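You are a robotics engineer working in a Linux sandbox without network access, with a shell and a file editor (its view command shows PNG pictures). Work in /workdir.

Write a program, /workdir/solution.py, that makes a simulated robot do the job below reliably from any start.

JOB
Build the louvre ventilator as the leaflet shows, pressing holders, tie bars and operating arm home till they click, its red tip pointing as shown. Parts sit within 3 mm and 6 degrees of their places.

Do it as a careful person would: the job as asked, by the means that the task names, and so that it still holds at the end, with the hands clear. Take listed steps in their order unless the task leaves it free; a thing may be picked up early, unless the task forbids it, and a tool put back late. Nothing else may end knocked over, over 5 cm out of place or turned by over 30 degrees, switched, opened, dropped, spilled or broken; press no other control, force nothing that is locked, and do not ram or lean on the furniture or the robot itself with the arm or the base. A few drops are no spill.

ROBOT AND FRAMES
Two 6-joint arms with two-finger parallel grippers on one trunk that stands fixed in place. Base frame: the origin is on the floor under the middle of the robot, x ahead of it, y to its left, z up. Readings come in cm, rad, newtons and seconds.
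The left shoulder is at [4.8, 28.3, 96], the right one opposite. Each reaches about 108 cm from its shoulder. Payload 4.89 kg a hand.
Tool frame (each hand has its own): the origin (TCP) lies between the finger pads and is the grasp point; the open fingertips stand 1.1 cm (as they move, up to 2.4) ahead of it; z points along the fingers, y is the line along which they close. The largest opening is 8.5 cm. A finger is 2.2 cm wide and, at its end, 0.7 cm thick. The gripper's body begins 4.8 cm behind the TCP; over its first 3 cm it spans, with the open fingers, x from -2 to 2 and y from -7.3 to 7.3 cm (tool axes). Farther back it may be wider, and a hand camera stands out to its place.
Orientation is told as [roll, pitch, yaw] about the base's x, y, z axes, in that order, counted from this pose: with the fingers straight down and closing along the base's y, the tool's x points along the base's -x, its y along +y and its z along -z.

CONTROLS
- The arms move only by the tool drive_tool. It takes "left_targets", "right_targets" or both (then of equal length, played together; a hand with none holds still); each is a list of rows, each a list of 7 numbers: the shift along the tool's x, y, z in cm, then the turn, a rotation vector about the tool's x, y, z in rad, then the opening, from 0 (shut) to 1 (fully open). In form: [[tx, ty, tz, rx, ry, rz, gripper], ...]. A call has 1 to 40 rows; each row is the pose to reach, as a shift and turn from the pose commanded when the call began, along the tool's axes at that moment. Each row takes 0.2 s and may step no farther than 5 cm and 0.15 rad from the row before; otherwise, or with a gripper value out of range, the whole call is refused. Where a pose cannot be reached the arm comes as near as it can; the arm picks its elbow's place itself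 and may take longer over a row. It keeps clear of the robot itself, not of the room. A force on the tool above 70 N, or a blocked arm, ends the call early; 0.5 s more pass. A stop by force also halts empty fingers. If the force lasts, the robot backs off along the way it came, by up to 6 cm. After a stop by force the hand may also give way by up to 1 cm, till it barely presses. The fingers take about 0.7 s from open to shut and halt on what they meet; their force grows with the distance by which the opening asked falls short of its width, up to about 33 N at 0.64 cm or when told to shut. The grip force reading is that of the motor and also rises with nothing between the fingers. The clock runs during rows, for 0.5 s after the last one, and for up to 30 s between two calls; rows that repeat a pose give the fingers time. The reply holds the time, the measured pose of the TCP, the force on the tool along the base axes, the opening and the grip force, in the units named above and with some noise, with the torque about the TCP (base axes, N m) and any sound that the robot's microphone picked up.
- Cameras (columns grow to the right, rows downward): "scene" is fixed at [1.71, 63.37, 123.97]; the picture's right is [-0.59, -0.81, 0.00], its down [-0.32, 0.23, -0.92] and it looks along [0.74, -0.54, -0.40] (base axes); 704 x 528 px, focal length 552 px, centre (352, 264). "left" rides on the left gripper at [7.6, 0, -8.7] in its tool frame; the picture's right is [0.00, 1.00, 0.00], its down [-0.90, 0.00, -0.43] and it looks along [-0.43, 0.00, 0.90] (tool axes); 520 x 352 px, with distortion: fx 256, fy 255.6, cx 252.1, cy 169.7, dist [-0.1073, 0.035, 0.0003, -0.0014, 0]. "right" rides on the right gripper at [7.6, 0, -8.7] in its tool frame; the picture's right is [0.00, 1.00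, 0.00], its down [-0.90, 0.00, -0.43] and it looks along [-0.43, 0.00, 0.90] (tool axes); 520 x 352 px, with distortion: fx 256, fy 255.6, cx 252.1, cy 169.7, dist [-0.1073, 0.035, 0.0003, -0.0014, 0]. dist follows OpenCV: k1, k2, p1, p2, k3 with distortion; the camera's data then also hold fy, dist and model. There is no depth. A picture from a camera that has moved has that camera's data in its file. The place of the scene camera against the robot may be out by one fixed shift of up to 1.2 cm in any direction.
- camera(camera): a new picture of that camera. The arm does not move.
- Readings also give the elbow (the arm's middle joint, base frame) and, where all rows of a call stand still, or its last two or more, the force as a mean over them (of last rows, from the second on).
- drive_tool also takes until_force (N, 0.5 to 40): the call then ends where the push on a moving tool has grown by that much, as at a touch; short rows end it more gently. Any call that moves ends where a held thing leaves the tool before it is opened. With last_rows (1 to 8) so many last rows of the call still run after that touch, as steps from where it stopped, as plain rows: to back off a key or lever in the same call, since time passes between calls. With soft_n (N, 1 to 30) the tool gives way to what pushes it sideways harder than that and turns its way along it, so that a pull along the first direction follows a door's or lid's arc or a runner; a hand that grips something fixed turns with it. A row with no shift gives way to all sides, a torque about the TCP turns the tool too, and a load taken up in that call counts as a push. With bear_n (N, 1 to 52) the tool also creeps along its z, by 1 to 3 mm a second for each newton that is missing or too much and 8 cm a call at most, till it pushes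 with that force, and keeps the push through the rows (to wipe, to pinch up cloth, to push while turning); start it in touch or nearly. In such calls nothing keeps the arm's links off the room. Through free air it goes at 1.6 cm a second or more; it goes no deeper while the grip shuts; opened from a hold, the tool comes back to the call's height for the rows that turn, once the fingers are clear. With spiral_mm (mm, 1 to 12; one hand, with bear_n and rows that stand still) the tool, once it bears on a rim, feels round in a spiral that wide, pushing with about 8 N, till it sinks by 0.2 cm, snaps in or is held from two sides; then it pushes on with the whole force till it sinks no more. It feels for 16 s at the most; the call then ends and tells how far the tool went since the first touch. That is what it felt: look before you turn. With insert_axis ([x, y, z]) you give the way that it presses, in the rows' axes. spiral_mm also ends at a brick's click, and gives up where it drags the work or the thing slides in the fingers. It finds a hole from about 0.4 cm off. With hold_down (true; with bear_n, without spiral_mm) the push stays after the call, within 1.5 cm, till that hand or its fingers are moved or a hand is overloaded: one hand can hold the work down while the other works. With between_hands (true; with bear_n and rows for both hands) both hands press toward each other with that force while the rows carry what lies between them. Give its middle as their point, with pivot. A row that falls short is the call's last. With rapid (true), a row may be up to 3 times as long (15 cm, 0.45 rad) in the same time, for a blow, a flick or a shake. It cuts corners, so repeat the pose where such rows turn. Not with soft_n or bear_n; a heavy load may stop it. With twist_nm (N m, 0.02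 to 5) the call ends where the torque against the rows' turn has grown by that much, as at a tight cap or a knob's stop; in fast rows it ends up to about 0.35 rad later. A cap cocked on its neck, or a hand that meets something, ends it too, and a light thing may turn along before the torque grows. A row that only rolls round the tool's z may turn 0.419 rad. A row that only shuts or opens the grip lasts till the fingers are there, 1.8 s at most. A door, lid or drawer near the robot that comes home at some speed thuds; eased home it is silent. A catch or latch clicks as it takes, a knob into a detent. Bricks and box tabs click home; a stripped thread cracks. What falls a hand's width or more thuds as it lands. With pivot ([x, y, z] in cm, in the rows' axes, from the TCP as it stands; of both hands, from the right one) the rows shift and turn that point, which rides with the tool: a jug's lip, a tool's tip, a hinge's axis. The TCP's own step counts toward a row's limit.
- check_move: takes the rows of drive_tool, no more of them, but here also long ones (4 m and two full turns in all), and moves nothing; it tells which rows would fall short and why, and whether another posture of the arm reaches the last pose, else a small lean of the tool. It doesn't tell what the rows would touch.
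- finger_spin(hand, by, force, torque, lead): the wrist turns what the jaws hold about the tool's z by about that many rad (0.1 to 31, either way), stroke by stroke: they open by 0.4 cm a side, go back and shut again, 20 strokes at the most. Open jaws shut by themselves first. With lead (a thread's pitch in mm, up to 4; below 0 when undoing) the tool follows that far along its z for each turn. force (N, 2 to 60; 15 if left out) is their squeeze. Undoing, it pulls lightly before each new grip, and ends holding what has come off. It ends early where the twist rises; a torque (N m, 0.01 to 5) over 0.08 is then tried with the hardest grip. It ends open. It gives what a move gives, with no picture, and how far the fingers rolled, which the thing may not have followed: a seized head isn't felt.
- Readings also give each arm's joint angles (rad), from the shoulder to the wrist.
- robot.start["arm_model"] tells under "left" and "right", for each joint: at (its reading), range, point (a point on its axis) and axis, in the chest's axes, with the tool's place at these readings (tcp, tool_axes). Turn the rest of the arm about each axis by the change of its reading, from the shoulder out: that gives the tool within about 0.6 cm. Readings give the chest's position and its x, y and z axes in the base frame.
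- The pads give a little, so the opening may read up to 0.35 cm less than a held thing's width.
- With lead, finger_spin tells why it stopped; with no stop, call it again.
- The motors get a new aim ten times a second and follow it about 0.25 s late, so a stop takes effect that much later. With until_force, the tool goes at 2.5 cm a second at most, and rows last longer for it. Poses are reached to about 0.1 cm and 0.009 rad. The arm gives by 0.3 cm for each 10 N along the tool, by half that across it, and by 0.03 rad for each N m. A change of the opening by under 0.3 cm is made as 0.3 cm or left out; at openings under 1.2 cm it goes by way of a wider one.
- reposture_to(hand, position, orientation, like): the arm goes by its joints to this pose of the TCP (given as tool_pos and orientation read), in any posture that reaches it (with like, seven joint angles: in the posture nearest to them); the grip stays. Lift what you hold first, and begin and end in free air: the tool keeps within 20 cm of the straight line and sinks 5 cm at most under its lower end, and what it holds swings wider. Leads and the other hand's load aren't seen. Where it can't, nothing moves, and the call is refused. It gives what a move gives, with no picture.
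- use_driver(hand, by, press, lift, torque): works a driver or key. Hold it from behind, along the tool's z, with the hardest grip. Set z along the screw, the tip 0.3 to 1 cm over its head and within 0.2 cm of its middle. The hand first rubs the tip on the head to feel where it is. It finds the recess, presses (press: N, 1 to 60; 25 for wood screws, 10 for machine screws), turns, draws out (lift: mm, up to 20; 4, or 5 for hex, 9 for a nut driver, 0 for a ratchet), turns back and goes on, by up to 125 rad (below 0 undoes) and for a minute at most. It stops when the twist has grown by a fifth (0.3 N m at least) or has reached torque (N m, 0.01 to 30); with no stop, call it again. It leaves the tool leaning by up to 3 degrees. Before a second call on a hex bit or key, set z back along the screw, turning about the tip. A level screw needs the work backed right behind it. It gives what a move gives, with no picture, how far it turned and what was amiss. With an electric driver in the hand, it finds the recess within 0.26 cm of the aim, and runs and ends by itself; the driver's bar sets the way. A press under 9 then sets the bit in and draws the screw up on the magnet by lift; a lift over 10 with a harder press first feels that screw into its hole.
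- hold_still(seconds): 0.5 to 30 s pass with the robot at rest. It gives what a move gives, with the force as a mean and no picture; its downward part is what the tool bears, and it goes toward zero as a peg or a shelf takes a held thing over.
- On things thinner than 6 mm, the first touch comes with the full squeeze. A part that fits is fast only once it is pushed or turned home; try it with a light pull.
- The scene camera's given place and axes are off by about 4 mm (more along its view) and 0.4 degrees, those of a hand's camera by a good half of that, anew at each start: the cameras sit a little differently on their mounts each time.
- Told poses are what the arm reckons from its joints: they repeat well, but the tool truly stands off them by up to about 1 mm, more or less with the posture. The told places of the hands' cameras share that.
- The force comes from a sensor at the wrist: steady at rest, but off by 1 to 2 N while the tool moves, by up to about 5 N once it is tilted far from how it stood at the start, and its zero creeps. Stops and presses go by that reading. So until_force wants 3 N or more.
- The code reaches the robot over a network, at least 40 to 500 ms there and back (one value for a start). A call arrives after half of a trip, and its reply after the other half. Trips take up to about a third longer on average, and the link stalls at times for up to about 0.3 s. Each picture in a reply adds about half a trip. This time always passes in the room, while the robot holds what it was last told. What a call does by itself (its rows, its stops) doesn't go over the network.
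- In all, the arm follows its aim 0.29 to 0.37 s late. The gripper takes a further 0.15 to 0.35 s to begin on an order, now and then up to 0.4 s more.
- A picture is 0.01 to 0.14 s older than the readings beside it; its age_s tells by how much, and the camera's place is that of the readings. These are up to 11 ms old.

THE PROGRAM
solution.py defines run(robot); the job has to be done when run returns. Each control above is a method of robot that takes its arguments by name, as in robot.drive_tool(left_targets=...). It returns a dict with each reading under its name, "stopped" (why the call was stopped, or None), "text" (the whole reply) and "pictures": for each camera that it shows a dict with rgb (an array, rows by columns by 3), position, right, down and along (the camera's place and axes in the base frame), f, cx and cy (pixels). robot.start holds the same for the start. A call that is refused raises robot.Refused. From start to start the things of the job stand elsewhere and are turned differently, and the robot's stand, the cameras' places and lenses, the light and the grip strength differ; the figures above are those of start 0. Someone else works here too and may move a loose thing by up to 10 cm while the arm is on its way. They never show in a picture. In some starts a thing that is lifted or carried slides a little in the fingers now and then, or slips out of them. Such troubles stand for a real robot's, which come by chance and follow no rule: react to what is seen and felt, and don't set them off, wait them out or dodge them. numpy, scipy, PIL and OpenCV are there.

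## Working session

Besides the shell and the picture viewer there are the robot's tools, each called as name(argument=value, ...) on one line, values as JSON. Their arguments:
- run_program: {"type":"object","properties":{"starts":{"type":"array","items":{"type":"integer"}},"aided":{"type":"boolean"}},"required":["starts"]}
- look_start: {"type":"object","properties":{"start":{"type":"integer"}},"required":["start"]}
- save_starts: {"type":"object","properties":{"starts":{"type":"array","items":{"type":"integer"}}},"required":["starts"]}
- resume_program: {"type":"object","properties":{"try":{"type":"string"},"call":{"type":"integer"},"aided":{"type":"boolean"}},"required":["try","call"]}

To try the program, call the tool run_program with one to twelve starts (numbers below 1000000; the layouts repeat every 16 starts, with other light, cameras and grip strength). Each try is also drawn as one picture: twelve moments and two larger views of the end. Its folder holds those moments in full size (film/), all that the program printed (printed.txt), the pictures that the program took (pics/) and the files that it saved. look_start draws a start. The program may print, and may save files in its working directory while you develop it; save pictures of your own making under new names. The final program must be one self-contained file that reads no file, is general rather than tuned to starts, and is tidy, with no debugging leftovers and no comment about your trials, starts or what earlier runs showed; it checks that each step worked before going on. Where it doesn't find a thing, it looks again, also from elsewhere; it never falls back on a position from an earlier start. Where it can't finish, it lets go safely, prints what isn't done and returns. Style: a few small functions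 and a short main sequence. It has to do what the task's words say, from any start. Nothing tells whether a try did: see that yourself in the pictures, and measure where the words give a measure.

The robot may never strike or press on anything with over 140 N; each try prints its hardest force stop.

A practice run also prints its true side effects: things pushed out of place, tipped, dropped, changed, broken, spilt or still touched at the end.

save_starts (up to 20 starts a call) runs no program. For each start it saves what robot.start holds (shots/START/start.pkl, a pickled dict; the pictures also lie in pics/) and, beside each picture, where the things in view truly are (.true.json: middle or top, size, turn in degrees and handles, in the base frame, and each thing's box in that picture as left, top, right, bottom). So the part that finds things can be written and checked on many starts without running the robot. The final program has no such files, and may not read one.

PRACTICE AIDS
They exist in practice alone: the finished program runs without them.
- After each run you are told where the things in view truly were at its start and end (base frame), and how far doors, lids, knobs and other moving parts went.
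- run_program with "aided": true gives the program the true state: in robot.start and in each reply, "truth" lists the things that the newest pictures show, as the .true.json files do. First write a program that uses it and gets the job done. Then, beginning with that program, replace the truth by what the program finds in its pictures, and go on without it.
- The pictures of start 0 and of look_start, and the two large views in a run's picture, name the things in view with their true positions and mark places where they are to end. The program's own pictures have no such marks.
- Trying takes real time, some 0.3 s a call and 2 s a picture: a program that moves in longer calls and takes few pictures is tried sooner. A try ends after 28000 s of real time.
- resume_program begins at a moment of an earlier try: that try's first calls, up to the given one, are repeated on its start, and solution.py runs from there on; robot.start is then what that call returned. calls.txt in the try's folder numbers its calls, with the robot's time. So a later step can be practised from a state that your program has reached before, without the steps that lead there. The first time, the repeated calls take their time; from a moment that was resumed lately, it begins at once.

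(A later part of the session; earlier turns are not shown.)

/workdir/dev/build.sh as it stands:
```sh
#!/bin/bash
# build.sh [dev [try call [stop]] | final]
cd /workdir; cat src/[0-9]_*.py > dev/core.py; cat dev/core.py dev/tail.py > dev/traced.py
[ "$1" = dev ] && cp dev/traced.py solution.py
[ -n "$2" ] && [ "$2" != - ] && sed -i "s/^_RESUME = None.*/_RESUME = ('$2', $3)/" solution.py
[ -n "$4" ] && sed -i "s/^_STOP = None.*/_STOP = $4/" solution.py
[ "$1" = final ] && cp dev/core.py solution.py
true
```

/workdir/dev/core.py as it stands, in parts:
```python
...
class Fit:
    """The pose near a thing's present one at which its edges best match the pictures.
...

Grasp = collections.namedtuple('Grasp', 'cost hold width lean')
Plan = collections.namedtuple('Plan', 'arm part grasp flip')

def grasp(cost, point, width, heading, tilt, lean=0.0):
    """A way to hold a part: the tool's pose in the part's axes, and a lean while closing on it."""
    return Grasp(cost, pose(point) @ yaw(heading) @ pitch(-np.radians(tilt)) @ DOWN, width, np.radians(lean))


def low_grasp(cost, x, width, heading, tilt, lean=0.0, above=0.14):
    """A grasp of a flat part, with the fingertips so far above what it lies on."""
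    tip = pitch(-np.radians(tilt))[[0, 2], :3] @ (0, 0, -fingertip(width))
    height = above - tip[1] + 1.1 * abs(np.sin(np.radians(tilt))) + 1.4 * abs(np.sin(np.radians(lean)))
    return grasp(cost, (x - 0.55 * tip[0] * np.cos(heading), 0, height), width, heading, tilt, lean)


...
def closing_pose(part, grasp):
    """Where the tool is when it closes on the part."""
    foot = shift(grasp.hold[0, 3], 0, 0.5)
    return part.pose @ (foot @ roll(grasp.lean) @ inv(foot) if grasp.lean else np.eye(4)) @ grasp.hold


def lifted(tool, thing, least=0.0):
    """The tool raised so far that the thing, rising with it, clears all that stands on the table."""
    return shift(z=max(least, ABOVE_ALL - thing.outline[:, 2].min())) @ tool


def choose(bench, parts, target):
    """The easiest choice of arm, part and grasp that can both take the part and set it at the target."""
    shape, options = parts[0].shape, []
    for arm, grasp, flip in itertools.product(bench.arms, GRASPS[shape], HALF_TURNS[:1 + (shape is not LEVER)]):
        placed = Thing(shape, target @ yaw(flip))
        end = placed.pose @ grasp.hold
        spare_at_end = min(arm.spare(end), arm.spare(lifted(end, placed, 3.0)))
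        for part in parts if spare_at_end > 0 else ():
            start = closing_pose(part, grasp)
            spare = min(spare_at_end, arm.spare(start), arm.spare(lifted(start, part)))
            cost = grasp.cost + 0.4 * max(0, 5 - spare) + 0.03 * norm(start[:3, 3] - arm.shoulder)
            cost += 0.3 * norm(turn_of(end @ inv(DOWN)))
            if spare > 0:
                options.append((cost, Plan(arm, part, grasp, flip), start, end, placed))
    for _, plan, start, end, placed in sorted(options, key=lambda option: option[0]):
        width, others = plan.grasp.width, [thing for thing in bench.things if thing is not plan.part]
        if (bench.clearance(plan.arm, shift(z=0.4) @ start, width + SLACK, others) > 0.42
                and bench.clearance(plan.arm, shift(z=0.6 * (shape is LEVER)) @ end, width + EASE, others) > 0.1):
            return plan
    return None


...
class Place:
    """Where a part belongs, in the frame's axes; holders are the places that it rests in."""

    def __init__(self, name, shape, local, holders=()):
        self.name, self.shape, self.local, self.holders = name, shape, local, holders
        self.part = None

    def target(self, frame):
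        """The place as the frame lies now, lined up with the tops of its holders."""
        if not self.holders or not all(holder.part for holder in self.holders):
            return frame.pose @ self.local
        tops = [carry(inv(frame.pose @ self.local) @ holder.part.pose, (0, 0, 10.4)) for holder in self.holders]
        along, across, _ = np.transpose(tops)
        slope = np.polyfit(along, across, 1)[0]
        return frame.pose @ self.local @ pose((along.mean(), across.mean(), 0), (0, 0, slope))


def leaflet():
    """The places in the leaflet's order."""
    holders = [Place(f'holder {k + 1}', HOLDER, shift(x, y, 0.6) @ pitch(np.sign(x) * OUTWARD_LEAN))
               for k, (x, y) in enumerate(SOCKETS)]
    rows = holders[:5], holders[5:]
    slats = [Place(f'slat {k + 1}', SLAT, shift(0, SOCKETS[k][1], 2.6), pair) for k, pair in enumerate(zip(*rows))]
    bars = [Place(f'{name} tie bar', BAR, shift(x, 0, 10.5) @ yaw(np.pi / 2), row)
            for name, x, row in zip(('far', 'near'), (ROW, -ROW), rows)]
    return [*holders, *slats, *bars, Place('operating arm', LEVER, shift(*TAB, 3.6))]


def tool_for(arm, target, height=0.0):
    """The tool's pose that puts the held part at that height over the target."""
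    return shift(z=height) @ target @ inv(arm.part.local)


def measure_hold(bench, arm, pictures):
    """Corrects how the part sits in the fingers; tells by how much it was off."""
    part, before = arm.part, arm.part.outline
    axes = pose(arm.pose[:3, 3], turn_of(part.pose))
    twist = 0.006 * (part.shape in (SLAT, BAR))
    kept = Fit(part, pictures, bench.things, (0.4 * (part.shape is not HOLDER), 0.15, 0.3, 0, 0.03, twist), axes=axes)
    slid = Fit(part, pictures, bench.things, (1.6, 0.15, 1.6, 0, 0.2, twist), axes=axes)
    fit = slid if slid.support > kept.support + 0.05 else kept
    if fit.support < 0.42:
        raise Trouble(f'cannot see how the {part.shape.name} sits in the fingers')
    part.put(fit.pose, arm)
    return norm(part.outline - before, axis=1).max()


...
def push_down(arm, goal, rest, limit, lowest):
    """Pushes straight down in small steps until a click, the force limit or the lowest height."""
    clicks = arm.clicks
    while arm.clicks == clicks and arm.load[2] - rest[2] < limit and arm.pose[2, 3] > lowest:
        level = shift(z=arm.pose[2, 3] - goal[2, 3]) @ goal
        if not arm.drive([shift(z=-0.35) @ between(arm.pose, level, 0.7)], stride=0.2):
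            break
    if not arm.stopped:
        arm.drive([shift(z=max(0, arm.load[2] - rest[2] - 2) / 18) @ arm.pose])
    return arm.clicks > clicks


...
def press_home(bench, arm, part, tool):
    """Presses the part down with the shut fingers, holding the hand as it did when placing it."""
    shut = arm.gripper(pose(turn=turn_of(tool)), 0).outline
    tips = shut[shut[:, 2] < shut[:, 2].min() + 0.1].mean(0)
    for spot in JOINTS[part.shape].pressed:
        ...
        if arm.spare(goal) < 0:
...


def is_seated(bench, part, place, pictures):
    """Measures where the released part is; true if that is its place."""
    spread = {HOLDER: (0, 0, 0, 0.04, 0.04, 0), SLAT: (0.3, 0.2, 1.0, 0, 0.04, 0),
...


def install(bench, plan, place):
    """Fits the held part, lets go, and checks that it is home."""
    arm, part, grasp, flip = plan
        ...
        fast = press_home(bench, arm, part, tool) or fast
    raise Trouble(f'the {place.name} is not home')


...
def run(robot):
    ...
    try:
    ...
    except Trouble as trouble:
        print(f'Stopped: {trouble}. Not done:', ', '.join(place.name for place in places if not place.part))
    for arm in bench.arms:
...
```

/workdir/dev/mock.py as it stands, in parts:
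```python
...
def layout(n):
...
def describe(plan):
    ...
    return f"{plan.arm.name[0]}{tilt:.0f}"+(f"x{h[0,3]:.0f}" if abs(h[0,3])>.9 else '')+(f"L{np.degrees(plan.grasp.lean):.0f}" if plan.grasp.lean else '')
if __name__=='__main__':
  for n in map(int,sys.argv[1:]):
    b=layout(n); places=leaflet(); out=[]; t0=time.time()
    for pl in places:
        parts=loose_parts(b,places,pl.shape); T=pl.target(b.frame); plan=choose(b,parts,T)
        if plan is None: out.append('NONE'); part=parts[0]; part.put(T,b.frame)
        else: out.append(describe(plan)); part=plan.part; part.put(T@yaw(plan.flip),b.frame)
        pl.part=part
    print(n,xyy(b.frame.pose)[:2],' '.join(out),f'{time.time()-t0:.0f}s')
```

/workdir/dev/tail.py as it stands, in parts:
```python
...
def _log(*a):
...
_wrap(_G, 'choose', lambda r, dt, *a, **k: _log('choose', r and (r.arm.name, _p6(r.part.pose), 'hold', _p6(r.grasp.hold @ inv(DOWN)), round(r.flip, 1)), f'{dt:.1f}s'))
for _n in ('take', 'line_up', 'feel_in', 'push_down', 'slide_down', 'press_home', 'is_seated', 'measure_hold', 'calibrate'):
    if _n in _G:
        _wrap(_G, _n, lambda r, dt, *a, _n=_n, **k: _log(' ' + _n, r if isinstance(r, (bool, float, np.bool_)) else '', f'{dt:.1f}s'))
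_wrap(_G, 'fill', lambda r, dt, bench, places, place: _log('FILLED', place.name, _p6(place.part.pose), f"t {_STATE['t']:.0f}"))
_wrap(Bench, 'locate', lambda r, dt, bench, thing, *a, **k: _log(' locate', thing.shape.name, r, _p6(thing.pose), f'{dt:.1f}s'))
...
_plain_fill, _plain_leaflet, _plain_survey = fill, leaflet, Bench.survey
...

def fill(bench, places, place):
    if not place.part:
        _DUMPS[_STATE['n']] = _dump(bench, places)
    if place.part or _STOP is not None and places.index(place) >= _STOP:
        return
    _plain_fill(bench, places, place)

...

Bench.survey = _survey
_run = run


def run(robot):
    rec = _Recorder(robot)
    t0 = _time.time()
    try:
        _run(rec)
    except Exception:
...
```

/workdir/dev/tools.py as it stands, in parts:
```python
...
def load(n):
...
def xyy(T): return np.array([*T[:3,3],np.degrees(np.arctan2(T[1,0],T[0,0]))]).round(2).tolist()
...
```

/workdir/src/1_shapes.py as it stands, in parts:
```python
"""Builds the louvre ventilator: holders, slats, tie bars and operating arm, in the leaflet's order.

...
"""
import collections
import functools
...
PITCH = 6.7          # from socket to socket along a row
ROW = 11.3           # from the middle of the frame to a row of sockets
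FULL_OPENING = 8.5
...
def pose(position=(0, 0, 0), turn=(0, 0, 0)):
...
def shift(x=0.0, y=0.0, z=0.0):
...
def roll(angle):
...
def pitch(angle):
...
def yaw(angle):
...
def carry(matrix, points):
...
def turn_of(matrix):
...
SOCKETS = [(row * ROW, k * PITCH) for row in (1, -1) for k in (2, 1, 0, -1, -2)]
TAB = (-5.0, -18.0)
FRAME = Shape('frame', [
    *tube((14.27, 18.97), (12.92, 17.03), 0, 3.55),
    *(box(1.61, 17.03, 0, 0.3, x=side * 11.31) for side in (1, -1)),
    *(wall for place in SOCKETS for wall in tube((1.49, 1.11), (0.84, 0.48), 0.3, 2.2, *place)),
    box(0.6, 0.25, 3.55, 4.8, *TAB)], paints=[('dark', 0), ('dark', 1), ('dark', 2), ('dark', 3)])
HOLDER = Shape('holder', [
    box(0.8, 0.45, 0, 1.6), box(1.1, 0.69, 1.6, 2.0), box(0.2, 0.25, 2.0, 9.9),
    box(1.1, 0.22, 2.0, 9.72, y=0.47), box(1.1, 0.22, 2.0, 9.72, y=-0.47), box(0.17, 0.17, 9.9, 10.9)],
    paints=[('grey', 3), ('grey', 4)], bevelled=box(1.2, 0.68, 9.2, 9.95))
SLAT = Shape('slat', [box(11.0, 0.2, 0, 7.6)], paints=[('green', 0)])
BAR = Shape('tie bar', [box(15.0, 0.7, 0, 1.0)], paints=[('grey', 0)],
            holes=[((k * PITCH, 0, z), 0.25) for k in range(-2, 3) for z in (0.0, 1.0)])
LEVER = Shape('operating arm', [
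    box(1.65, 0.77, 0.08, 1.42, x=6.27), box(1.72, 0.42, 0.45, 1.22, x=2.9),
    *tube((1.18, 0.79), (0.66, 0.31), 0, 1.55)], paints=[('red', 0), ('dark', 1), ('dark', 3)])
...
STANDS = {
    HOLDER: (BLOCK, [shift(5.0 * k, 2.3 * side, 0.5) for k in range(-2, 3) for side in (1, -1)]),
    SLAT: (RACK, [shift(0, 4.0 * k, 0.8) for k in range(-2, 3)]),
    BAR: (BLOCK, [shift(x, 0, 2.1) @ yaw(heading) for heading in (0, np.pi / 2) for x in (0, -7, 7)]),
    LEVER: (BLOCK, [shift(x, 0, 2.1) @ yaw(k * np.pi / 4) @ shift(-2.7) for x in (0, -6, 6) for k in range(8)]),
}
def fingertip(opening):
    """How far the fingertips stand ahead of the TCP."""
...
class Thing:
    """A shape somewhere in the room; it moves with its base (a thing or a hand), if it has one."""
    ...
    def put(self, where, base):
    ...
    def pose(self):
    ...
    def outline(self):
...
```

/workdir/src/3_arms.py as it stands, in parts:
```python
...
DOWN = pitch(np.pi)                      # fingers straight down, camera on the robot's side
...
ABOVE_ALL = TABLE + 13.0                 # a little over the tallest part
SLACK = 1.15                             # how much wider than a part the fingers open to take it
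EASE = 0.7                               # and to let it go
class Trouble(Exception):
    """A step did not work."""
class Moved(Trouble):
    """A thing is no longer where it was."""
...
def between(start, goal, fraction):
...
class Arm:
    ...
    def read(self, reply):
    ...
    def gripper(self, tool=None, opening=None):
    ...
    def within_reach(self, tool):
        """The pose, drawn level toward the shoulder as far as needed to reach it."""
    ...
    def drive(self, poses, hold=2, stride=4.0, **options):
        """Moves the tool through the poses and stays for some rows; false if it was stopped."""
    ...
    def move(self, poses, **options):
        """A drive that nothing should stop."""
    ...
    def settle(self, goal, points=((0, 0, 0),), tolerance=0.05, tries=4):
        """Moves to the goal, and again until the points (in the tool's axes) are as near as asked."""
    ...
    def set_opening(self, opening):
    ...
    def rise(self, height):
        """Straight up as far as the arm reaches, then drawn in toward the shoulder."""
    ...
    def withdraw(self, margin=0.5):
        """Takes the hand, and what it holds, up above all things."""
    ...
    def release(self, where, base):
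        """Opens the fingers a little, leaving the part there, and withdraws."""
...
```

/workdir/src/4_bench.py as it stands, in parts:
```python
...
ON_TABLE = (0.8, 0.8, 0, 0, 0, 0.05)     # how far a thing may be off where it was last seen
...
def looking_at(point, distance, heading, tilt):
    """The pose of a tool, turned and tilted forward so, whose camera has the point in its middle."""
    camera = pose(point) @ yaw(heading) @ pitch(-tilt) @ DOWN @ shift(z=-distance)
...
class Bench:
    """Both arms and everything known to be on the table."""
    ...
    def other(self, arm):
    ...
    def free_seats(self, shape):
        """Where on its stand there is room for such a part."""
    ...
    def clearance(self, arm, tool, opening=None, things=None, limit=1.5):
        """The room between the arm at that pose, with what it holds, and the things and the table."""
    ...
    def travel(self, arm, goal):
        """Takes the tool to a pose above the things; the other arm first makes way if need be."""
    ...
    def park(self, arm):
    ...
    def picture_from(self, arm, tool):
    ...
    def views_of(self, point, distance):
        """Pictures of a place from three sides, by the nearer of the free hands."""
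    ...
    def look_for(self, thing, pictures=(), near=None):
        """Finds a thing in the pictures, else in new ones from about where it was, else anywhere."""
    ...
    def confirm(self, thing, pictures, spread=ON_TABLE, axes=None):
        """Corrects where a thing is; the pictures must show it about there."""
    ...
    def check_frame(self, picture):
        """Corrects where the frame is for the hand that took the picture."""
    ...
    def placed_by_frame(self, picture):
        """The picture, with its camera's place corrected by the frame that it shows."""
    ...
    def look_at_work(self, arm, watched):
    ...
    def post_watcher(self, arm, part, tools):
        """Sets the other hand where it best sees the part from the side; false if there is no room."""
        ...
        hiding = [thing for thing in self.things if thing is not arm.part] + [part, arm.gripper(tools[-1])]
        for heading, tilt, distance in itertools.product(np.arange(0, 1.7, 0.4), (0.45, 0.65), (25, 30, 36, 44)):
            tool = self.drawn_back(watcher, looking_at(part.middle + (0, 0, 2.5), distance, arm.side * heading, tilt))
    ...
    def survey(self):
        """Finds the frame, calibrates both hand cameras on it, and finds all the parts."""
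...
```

```bash
cd /workdir && python3 - <<'EOF'
p='src/4_bench.py'; s=open(p).read()
s=s.replace("np.arange(0, 1.7, 0.4), (0.45, 0.65)","np.arange(0, 1.7, 0.4), (0.9, 1.1)")
s=s.replace('"""The pose of a tool, turned and tilted forward so, whose camera has the point in its middle."""','"""The pose of a tool whose camera, turned so and tilted so from straight down, looks at the point."""')
open(p,'w').write(s)
EOF
cat > src/5_work.py <<'EOF'
# ---------------------------------------------------------------- taking and setting down

Grasp = collections.namedtuple('Grasp', 'cost hold width lean')
Plan = collections.namedtuple('Plan', 'arm part grasp flip')
HALF_TURNS = (0.0, np.pi)


def grasp_at(cost, point, width, heading, tilt, lean=0.0):
    """A way to hold a part: the tool's pose in the part's axes, and a lean while closing on it."""
    return Grasp(cost, pose(point) @ yaw(heading) @ pitch(-np.radians(tilt)) @ DOWN, width, np.radians(lean))


def low_grasp(cost, x, width, heading, tilt, lean=0.0, above=0.14):
    """A grasp of a flat part, with the fingertips so far above what it lies on."""
    tip = pitch(-np.radians(tilt))[[0, 2], :3] @ (0, 0, -fingertip(width))
    height = above - tip[1] + 1.1 * abs(np.sin(np.radians(tilt))) + 1.4 * abs(np.sin(np.radians(lean)))
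    return grasp_at(cost, (x - 0.55 * tip[0] * np.cos(heading), 0, height), width, heading, tilt, lean)


GRASPS = {
    FRAME: [grasp_at(cost, (x, y, 4.2), width, heading + half_turn, 0) for half_turn in HALF_TURNS
            for cost, x, y, width, heading in ((0, -13.6, 3.35, 1.35, np.pi / 2), (0, -13.6, -3.35, 1.35, np.pi / 2),
                                               (9, 0, 18, 1.94, 0), (9, 0, -18, 1.94, 0))],
    HOLDER: [grasp_at(cost + extra, (0, 0, z), 1.38, heading, tilt) for heading in HALF_TURNS
             for z, extra in ((8.9, 0), (10.3, 9)) for tilt, cost in ((28, 0), (36, 0.8), (20, 1.2), (44, 2.5))],
    SLAT: [grasp_at(0.35 * abs(x) + abs(tilt) / 15, (x, 0, 6.6), 0.4, heading, tilt)
           for heading in HALF_TURNS for x in (0, -2, 2, -4, 4, -6, 6) for tilt in (0, 10, 20, -15, -30, -40)],
    BAR: [low_grasp(0.3 * abs(x) + (tilt / 25) ** 2 + 0.3 * abs(lean), x, 1.4, heading, tilt, lean)
          for heading in HALF_TURNS for x in PITCH * np.array((-0.5, 0.5, -1.5, 1.5))
          for tilt in (0, 12, 24, -12, -24, -36, -45) for lean in (0, -12, 12)],
    LEVER: [low_grasp((tilt / 10) ** 2, 0, 1.58, heading, tilt, above=0.55)
            for heading in HALF_TURNS for tilt in (0, 12, -12)],
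}


def closing_pose(part, grasp):
    """Where the tool is when it closes on the part."""
    foot = shift(grasp.hold[0, 3], 0, 0.5)
    return part.pose @ foot @ roll(grasp.lean) @ inv(foot) @ grasp.hold


def lifted(tool, thing, least=0.0):
    """The tool raised so far that the thing, rising with it, clears all that stands on the table."""
    return shift(z=max(least, ABOVE_ALL - thing.outline[:, 2].min())) @ tool


def tool_for(arm, target, height=0.0):
    """The tool's pose that puts the held part at that height over the target."""
    return shift(z=height) @ target @ inv(arm.part.local)


def spare_reach(arm, part, tool):
    """The reach that the arm has to spare with the part in hand, there and lifted."""
    return min(arm.spare(tool), arm.spare(lifted(tool, part, 3.0)))


def choose(bench, parts, target, may_turn=True):
    """The easiest choice of arm, part and grasp that can both take the part and set it at the target."""
    shape, options = parts[0].shape, []
    flips = HALF_TURNS if may_turn and shape is not LEVER else (0.0,)
    for arm, grasp, flip in itertools.product(bench.arms, GRASPS[shape], flips):
        placed = Thing(shape, target @ yaw(flip))
        end = placed.pose @ grasp.hold
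        spare_at_end = spare_reach(arm, placed, end)
        for part in parts if spare_at_end > 0 else ():
            start = closing_pose(part, grasp)
            spare = min(spare_at_end, spare_reach(arm, part, start))
            cost = grasp.cost + 0.4 * max(0, 5 - spare) + 0.03 * norm(start[:3, 3] - arm.shoulder)
            if spare > 0:
                options.append((cost + 0.3 * norm(turn_of(end @ inv(DOWN))), Plan(arm, part, grasp, flip), start, end))
    for _, plan, start, end in sorted(options, key=lambda option: option[0]):
        width, others = plan.grasp.width, [thing for thing in bench.things if thing is not plan.part]
        if (bench.clearance(plan.arm, shift(z=0.4) @ start, width + SLACK, others) > 0.42
                and bench.clearance(plan.arm, shift(z=0.6 * (shape is LEVER)) @ end, width + EASE, others) > 0.1):
            return plan
    return None


def close_on(bench, plan):
    """Looks at the part once more and shuts the fingers on it."""
    arm, part, grasp, _ = plan
    start = closing_pose(part, grasp)
    picture = bench.picture_from(arm, lifted(start, arm.gripper(start, 0), 4.0))
    if bench.frame in (part, part.base):
        bench.check_frame(picture)
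    elif part.base:
        bench.confirm(part.base, [picture])
        bench.confirm(part, [picture], (0.3, 0.3, 0, 0, 0, 0.02) if part.shape in (HOLDER, SLAT) else ON_TABLE)
    else:
        bench.confirm(part, [picture], (0.8, 0.8, 0, 0, 0, 0.08))
    start = closing_pose(part, grasp)
    arm.opening = grasp.width + SLACK
    arm.move([shift(z=arm.pose[2, 3] - start[2, 3]) @ start], hold=4)
    if not arm.drive([shift(z=0.5) @ start], until_force=9):
        raise Moved(part, 'is in the way of the fingers')
    arm.settle(start, tolerance=0.08, tries=3)
    miss = inv(arm.pose) @ start
    arm.set_opening(0)
    if abs(arm.width - grasp.width) > 0.3:
        arm.set_opening(max(arm.width, grasp.width) + EASE)
        raise Moved(part, 'is not between the fingers')
    arm.part, arm.part_width, arm.origin = part, grasp.width, Thing(part.shape, part.pose, part.base)
    part.put(arm.pose @ pose(miss[:3, 3] * (1, 0, 1), turn_of(miss) * (0, 1, 0)) @ inv(grasp.hold), arm)


def take(bench, plan):
    """Closes on the part and lifts it clear."""
    close_on(bench, plan)
    arm = plan.arm
    arm.drive([shift(z=3) @ arm.pose, arm.within_reach(lifted(tool_for(arm, arm.origin.pose), arm.origin))], stride=2.5)


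def measure_hold(bench, arm, pictures):
    """Corrects how the part sits in the fingers; tells by how much it was off."""
    part, before = arm.part, arm.part.outline
    axes = pose(arm.pose[:3, 3], turn_of(part.pose))
    twist = 0.006 * (part.shape in (SLAT, BAR))
    little = (0, 0.15, 0, 0, 0.03, 0) if part.shape is HOLDER else (0.4, 0.15, 0.3, 0, 0.03, twist)
    kept, slid = (Fit(part, pictures, bench.things, spread, axes=axes) for spread in (little, (1.6, 0.15, 1.6, 0, 0.25, twist)))
    fit = slid if slid.support > kept.support + 0.05 else kept
    if fit.support < 0.42:
        raise Trouble(f'cannot see how the {part.shape.name} sits in the fingers')
    part.put(fit.pose, arm)
    return norm(part.outline - before, axis=1).max()


def side_steps(radius):
    """Offsets to try in turn when a part catches: none, then all round."""
    return [shift()] + [yaw(k * np.pi / 4) @ shift(radius) @ yaw(-k * np.pi / 4) for k in (0, 4, 2, 6, 1, 5, 3, 7)]


def set_down(bench, arm, seat):
    """Sets the held part down in a seat of its stand, or where else it has lain."""
    bench.travel(arm, lifted(tool_for(arm, seat.pose), seat))
    picture = bench.picture(arm)
    if seat.base:
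        bench.confirm(seat.base, [picture])
    with contextlib.suppress(Trouble):
        measure_hold(bench, arm, [picture])
    for step in side_steps(0.15):
        goal = step @ seat.pose
        arm.drive([tool_for(arm, goal, 2.8)], until_force=6)
        arm.settle(tool_for(arm, goal, max(2.8, arm.part.pose[2, 3] - goal[2, 3])), tolerance=0.08, tries=3)
        arm.drive([tool_for(arm, goal, -0.2)], stride=0.15, until_force=4)
        if arm.part.pose[2, 3] - goal[2, 3] < 0.7:
            break
    arm.release(seat.pose, seat.base)


def nudge(bench, thing, target):
    """Grips a thing where it stands and moves it to the target without lifting it."""
    plan, base, step = choose(bench, [thing], target, may_turn=False), thing.base, inv(thing.pose) @ target
    if plan is None:
        raise Trouble(f'no way to grip the {thing.shape.name}')
    close_on(bench, plan)
    arm = plan.arm
    goal = arm.origin.pose @ step
    try:
        arm.move([tool_for(arm, goal)], stride=0.4, until_force=30)
        arm.settle(tool_for(arm, goal), tolerance=0.04)
    finally:
        if arm.part:
            arm.release(goal, base)


# ---------------------------------------------------------------- fitting parts

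# view: where, from its seat, the held part is looked at. heights: the heights over its seat at
# which it is felt whether it has caught; the first is just clear. touch: the force that tells so.
# inside: the height under which it has gone in. pressed: where to press it home.
Joint = collections.namedtuple('Joint', 'view heights touch inside pressed')
JOINTS = {
    HOLDER: Joint(shift(z=3.1), (1.95, 1.3, 0.95, 0.6), 10.0, 1.1, [(0, 0, 9.9)]),
    SLAT: Joint(shift(z=10.4), (9.2, 8.75, 8.52, 7.78, 7.55, 7.2, 6.9, 5.6, 4.2, 2.8, 1.4, 0.4, 0.15, -0.05, -0.25),
                2.2, 0.45, []),
    BAR: Joint(shift(-4.5, 0, 4.5), (1.45, 0.9, 0.65, 0.4), 2.6, 0.58,
               [(PITCH * k, 0, 1.0) for k in (0.5, -0.5, 1.5, -1.5)]),
    LEVER: Joint(shift(0, -3, 9.5), (1.6, 0.95, 0.6), 2.6, 0.78, [(0, 0, 1.55)]),
}
OUTWARD_LEAN = 0.004     # the holders lean apart by a hair, which lets the slats in more easily
PIN = (0, 0, 10.4)


class Place:
    """Where a part belongs, in the frame's axes; holders are the places that it rests in."""

    def __init__(self, name, shape, local, holders=()):
        self.name, self.shape, self.local, self.holders = name, shape, local, holders
        self.part = None

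    def target(self, frame):
        """The place as the frame lies now, lined up with the pins of its holders."""
        nominal = frame.pose @ self.local
        if not self.holders or not all(holder.part for holder in self.holders):
            return nominal
        along, across, _ = np.transpose([carry(inv(nominal) @ holder.part.pose, PIN) for holder in self.holders])
        return nominal @ pose((along.mean(), across.mean(), 0), (0, 0, np.polyfit(along, across, 1)[0]))

    def lean(self, frame):
        """How far the pin of the holder in this place stands off where it should."""
        return norm((carry(self.part.pose, PIN) - carry(self.target(frame), PIN))[:2])


def leaflet():
    """The places in the leaflet's order."""
    holders = [Place(f'holder {k + 1}', HOLDER, shift(x, y, 0.6) @ pitch(np.sign(x) * OUTWARD_LEAN))
               for k, (x, y) in enumerate(SOCKETS)]
    rows = holders[:5], holders[5:]
    slats = [Place(f'slat {k + 1}', SLAT, shift(0, SOCKETS[k][1], 2.6), pair) for k, pair in enumerate(zip(*rows))]
    bars = [Place(f'{name} tie bar', BAR, shift(x, 0, 10.5) @ yaw(np.pi / 2), row)
            for name, x, row in zip(('far', 'near'), (ROW, -ROW), rows)]
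    return [*holders, *slats, *bars, Place('operating arm', LEVER, shift(*TAB, 3.65))]


def straighten(bench, holders, tolerance):
    """Measures how the holders lean, and sets those upright that lean by more than the tolerance."""
    for last in (False, False, False, True):
        middle = np.mean([carry(holder.part.pose, (0, 0, 7)) for holder in holders], axis=0)
        pictures = bench.views_of(middle, 27)
        bench.check_frame(pictures[1])
        pictures = [bench.placed_by_frame(picture) for picture in pictures]
        for holder in holders:
            bench.confirm(holder.part, pictures, (0, 0, 0, 0.05, 0.05, 0), holder.part.pose)
        crooked = [holder for holder in holders if holder.lean(bench.frame) > tolerance]
        if last or not crooked:
            return
        for holder in crooked:
            nudge(bench, holder.part, holder.target(bench.frame))


def line_up(bench, plan, place, watched):
    """Looks at the held part beside its place until it rests there; gives the pose that it is to take."""
    arm, view = plan.arm, JOINTS[place.shape].view
    for _ in range(4):
        height = place.target(bench.frame)[2, 3] + view[2, 3] - arm.part.pose[2, 3]
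        way = [shift(z=height) @ arm.pose] * (height > 1) + [tool_for(arm, view @ place.target(bench.frame) @ yaw(plan.flip))]
        arrived = arm.drive(way, until_force=6)
        if not arrived:
            arm.rise(1.5)
        if measure_hold(bench, arm, bench.look_at_work(arm, watched)) < 0.35 and arrived:
            return place.target(bench.frame) @ yaw(plan.flip)
    raise Trouble(f'the {place.shape.name} does not come to rest over its place')


def feel_in(arm, goal):
    """Lowers the part into its place until it meets something; gives the load on the free hand."""
    shape = arm.part.shape
    joint, ends = JOINTS[shape], carry(arm.part.local, [shape.low.min(0), shape.high.max(0)])
    clear = arm.drive([tool_for(arm, goal, height) for height in (joint.view[2, 3], joint.heights[0] + 0.7)], until_force=6)
    rest = arm.load
    for height in joint.heights if clear else ():
        if height == joint.heights[0]:
            arm.settle(tool_for(arm, goal, height), ends, 0.1, 3)
        else:
            arm.drive([tool_for(arm, goal, height)], stride=0.3)
        push = arm.load - rest
        if push[2] > joint.touch or shape is SLAT and abs(push[4]) > 0.2:
            break
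    return rest


def push_down(arm, goal, rest, limit, lowest):
    """Pushes straight down in small steps until a click, the force limit or the lowest height."""
    clicks = arm.clicks
    while arm.clicks == clicks and arm.load[2] - rest[2] < limit and arm.pose[2, 3] > lowest:
        level = shift(z=arm.pose[2, 3] - goal[2, 3]) @ goal
        if not arm.drive([shift(z=-0.35) @ between(arm.pose, level, 0.7)], stride=0.2):
            return
    arm.drive([shift(z=max(0, arm.load[2] - rest[2] - 2) / 18) @ arm.pose])


def bring_in(bench, plan, place, watched):
    """Sets the held part into its place, stepping aside whenever it catches; gives the tool's pose there."""
    arm, joint, along = plan.arm, JOINTS[place.shape], 0.0
    for step in side_steps(0.1):
        goal = (shift(along) if place.shape is SLAT else step) @ line_up(bench, plan, place, watched)
        clicks, rest = arm.clicks, feel_in(arm, goal)
        if place.shape in (HOLDER, BAR) and arm.clicks == clicks and arm.part.pose[2, 3] - goal[2, 3] < joint.inside:
            push_down(arm, tool_for(arm, goal), rest, 28, tool_for(arm, goal)[2, 3] - 0.6)
        if arm.clicks > clicks or arm.part.pose[2, 3] - goal[2, 3] < joint.inside:
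            return tool_for(arm, goal)
        push = arm.load - rest
        along -= 0.06 * np.sign(arm.pose[0, 3] - goal[0, 3] - 100 * push[4] / max(push[2], 1))
    raise Trouble(f'the {place.shape.name} does not go in')


def press_home(arm, part, tool):
    """Presses the part down with the shut fingers, holding the hand as it did when placing it."""
    shut = arm.gripper(pose(turn=turn_of(tool)), 0).outline
    tips, clicks = shut[shut[:, 2] < shut[:, 2].min() + 0.1].mean(0), arm.clicks
    for spot in JOINTS[part.shape].pressed:
        goal = pose(carry(part.pose, spot) - tips, turn_of(tool))
        if arm.spare(goal) > 0 and arm.clicks == clicks:
            arm.opening = 1.3
            arm.drive([shift(z=arm.pose[2, 3] - goal[2, 3]) @ goal], hold=6)
            arm.drive([shift(z=0.5) @ goal], until_force=6)
            arm.set_opening(0)
            push_down(arm, goal, arm.load, 52, goal[2, 3] - 1.2)
            arm.withdraw()


def is_seated(bench, part, place, pictures):
    """Measures where the released part is; true if that is its place."""
    spread = {HOLDER: (0, 0, 0, 0.04, 0.04, 0), SLAT: (0.3, 0.2, 1.0, 0, 0.04, 0),
              BAR: (0.3, 0.3, 1.0, 0, 0.05, 0.01), LEVER: (0.2, 0.2, 1.0, 0, 0.06, 0.08)}[part.shape]
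    bench.confirm(part, pictures, spread, part.pose)
    return abs(part.pose[2, 3] - place.target(bench.frame)[2, 3]) < 0.22


def install(bench, plan, place):
    """Fits the held part, lets go, and checks that it is home."""
    arm, part, _, flip = plan
    on_view = Thing(part.shape, JOINTS[part.shape].view @ place.target(bench.frame) @ yaw(flip))
    bench.travel(arm, lifted(tool_for(arm, on_view.pose), on_view))
    bench.check_frame(bench.picture(arm))
    tools = [arm.pose, tool_for(arm, on_view.pose), tool_for(arm, place.target(bench.frame) @ yaw(flip))]
    watched, clicks = bench.post_watcher(arm, on_view, tools), arm.clicks
    tool = bring_in(bench, plan, place, watched)
    arm.release(place.target(bench.frame), bench.frame)
    for _ in range(3):
        arm.set_opening(FULL_OPENING)
        if is_seated(bench, part, place, bench.look_at_work(arm, watched)) and (arm.clicks > clicks or part.shape is SLAT):
            place.part = part
            return
        press_home(arm, part, tool)
    raise Trouble(f'the {place.name} is not home')


# ---------------------------------------------------------------- the job

def find_again(bench, part):
    """Finds a thing that has been moved or has fallen."""
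    near = part.middle
    if part.base:
        bench.look_for(part.base, near=part.base.middle)
    else:
        if part in bench.things and part.shape in STANDS:
            bench.things.remove(part)
        bench.look_for(part, near=near)


def clear_up(bench):
    """Takes the hands up, finds again what is missing, and puts back what a hand still holds."""
    for arm in bench.arms:
        arm.withdraw(0.5 + 2 * bool(arm.part))
    while bench.missing:
        find_again(bench, bench.missing[-1])
        bench.missing.pop()
    for arm in bench.arms:
        if arm.part:
            set_down(bench, arm, arm.origin)


def in_easy_reach(bench, place):
    placed = Thing(place.shape, place.target(bench.frame))
    return any(spare_reach(arm, placed, placed.pose @ grasp.hold) > 3.5
               for arm in bench.arms for grasp in GRASPS[place.shape])


def fetch(bench, parts, target):
    """Takes a part for the target; if no hand can bring one there at once, by way of a stand."""
    plan = choose(bench, parts, target)
    for seat in () if plan else bench.free_seats(parts[0].shape):
        first = choose(bench, [seat], target) and choose(bench, parts, seat.pose)
        if first:
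            take(bench, first)
            set_down(bench, first.arm, Thing(seat.shape, seat.pose @ yaw(first.flip), seat.base))
            plan = choose(bench, [first.part], target)
            break
    if plan is None:
        raise Trouble(f'no way to bring a {parts[0].shape.name} to its place')
    take(bench, plan)
    return plan


def fill(bench, places, place, attempt):
    """Builds in the part for one place."""
    if place.holders:
        straighten(bench, place.holders, 0.06 if attempt else 0.11)
    parts = [thing for thing in bench.things
             if thing.shape is place.shape and all(thing is not other.part for other in places)]
    install(bench, fetch(bench, parts, place.target(bench.frame)), place)


def draw_frame_nearer(bench, places, attempt):
    """Slides the frame toward the robot if a place on it is hard to reach."""
    if not all(in_easy_reach(bench, place) for place in places):
        nudge(bench, bench.frame, shift(-4.3) @ bench.frame.pose)


def persist(bench, step, *arguments):
    """Carries out a step, and after a trouble clears up and begins it anew."""
    for attempt in range(6):
        try:
            clear_up(bench)
            return step(bench, *arguments, attempt)
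        except Trouble as trouble:
            print(f'Trouble: {trouble}.')
            if isinstance(trouble, Moved) and trouble.thing not in bench.missing:
                bench.missing.append(trouble.thing)
    raise Trouble('it does not work')


def run(robot):
    bench, places = Bench(robot), leaflet()
    try:
        bench.survey()
        persist(bench, draw_frame_nearer, places)
        for place in places:
            persist(bench, fill, places, place)
    except Trouble as trouble:
        print(f'Stopped: {trouble}. Not done:', ', '.join(place.name for place in places if not place.part))
        bench.missing.clear()
        with contextlib.suppress(Trouble):
            clear_up(bench)
    for arm in bench.arms:
        with contextlib.suppress(Trouble):
            bench.park(arm)
EOF
sed -i 's/^import collections$/import collections\nimport contextlib/' src/1_shapes.py
python3 - <<'EOF'
p='/workdir/dev/tail.py'; s=open(p).read()
s=s.replace("'push_down', 'slide_down', 'press_home'","'push_down', 'set_down', 'nudge', 'straighten', 'find_again', 'bring_in', 'press_home'")
s=s.replace("lambda r, dt, bench, places, place: _log('FILLED'","lambda r, dt, bench, places, place, attempt: _log('FILLED'")
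s=s.replace("def fill(bench, places, place):","def fill(bench, places, place, attempt):")
s=s.replace("    if not place.part:\n        _DUMPS","    if not place.part and not attempt:\n        _DUMPS")
s=s.replace("_plain_fill(bench, places, place)","_plain_fill(bench, places, place, attempt)")
s=s.replace("Bench.survey = _survey","""Bench.survey = _survey
_plain_draw = draw_frame_nearer


def draw_frame_nearer(*a):
    if _RESUME is None:
        _plain_draw(*a)

""")
open(p,'w').write(s)
p='/workdir/dev/mock.py'; s=open(p).read()
a=s.index("if __name__")
s=s[:a]+'''if __name__=='__main__':
  for n in map(int,sys.argv[1:]):
    b=layout(n); places=leaflet(); out=[]; t0=time.time()
    easy=max(spare_reach(a,Thing(BAR,places[15].target(b.frame)),places[15].target(b.frame)@g.hold) for a in b.arms for g in GRASPS[BAR])
    if not all(in_easy_reach(b,p) for p in places):
        plan=choose(b,[b.frame],shift(-4.3)@b.frame.pose,False); out.append('PULL'+(describe(plan) if plan else 'NONE')); b.frame.put(shift(-4.3)@b.frame.pose,None)
    for pl in places:
        if pl.shape is BAR or pl is places[10]:
            hs=pl.holders if pl.shape is BAR else places[:10]
            ok=[choose(b,[h.part],h.target(b.frame),False) for h in hs]; out.append('{'+''.join('X' if p is None else '^' if p.grasp.cost>8 else '.' for p in ok)+'}')
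        parts=[t for t in b.things if t.shape is pl.shape and all(t is not o.part for o in places)]; T=pl.target(b.frame); plan=choose(b,parts,T)
        for seat in () if plan else b.free_seats(pl.shape):
            first=choose(b,[seat],T) and choose(b,parts,seat.pose)
            if first:
                first.part.put(seat.pose@yaw(first.flip),seat.base); out.append('VIA'+describe(first)); plan=choose(b,[first.part],T); break
        if plan is None: out.append('NONE'); part=parts[0]
        else: out.append(describe(plan)); part=plan.part
        part.put(T,b.frame); pl.part=part
    print(n,xyy(b.frame.pose)[:2],f'{easy:.1f}',' '.join(out),f'{time.time()-t0:.0f}s')
'''
open(p,'w').write(s)
EOF
cd dev && ./build.sh && (python3 mock.py 0 1 2 3 4 5 6 7 > /tmp/m1 & python3 mock.py 8 9 10 11 12 13 14 15 > /tmp/m2; wait; cat /tmp/m1 /tmp/m2)
```

```text
0 [77.0, 9.96] 7.7 l28 l28 l28 r28 r28 r28 r28 r28 r28 r28 {..........} l0 l0 l0 l0 l0 {.....} r-36x4 {.....} r0x-3 r0 2s
1 [76.95, 5.02] 7.7 l28 l28 r28 r28 r28 r28 r28 r28 r28 r28 {..........} l0 l0 l0 l0 l10 {.....} r24x4 {.....} r12x-4 r0 2s
2 [77.01, 0.14] 7.4 l28 r36 r28 r28 r28 r28 r28 r28 r28 r28 {..........} l0 l0 l0 l10 l20 {.....} r24x4 {.....} r0x3 r0 3s
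3 [77.72, -5.04] 3.0 PULLr0x-14 r36 r28 r28 r28 r28 r28 r28 r28 r28 r28 {..........} l0 l0 l10 l20 l20 {.....} r24x4 {.....} r0x-3 r0 3s
4 [77.0, -5.01] 7.7 r36 r28 r28 r28 r28 r28 r28 r28 r28 r28 {..........} l0 l0 l0x2 l10 l20 {.....} r24x4 {.....} r0x-3 VIAr-12 r0 3s
5 [77.07, -0.02] 7.3 l28 r36 r28 r28 r28 r28 r28 r28 r28 r28 {..........} l0 l0 l0 l10 l20 {.....} r24x4 {.....} r0x3 r0 3s
6 [77.71, 14.99] 3.2 PULLl0x-14 l28 l28 l28 l28 r28 l28 r28 r28 r28 r28 {..........} l0 l0 l0 l0 l0 {.....} r-45x-4 {.....} r24x4 r0 2s
7 [77.75, -0.04] 2.4 PULLr0x-14 r36 r36 r28 r28 r28 r28 r28 r28 r28 r28 {..........} l0 l0 l0 l10 l20 {.....} r24x-4 {.....} r0x3 r0 3s
8 [76.97, 5.0] 7.7 l28 l28 r28 r28 r28 r28 r28 r28 r28 r28 {..........} l0 l0 l0 l0 l10 {.....} r-24x-4 {.....} r0x-3 l0 2s
9 [77.0, 0.08] 7.4 l28 r36 r28 r28 r28 r28 r28 r28 r28 r28 {..........} l0 l0 l0 l10 l20 {.....} r-24x4 {.....} r12x-4L-12 r0 3s
10 [77.7, 10.04] 3.1 PULLl0x-14 l36 r44 r36 r28 r28 r28 r28 r28 r36 r36 {..........} l0 l0 l0 l0 l0 {.....} r-36x-4 {.....} r0x-3 r0 2s
11 [77.01, -4.94] 7.7 r36 r28 r28 r28 r28 r28 r28 r28 r28 r28 {..........} l0 l0 l0 l10 l20 {.....} r24x4 {.....} r12x-4 r0 3s
12 [76.98, 4.94] 7.7 l28 l28 r28 r28 r28 r28 r28 r28 r28 r28 {..........} l0 l0 l0 l0 l10 {.....} r24x-4 {.....} r0x-3 r0 2s
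13 [76.99, 5.04] 7.7 l28 l28 r28 r28 r28 r28 r28 r28 r28 r28 {..........} l0 l0 l0 l0 l10 {.....} r24x4 {.....} r0x-3 r0 2s
14 [76.9, 4.98] 7.7 l28 l28 r28 r28 r28 r28 r28 r28 r28 r28 {..........} l0 l0 l0 l0 l10 {.....} r-24x-4 {.....} r0x-3 r0 3s
15 [82.68, 9.99] -1.8 PULLl0x-14 l28 l36 l36 r36 r36 r28 r28 r28 r28 r36 {..........} l0 l0 l0 l10 l10 {.....} l-36x11 {.....} r0x-3 r0 2s
```

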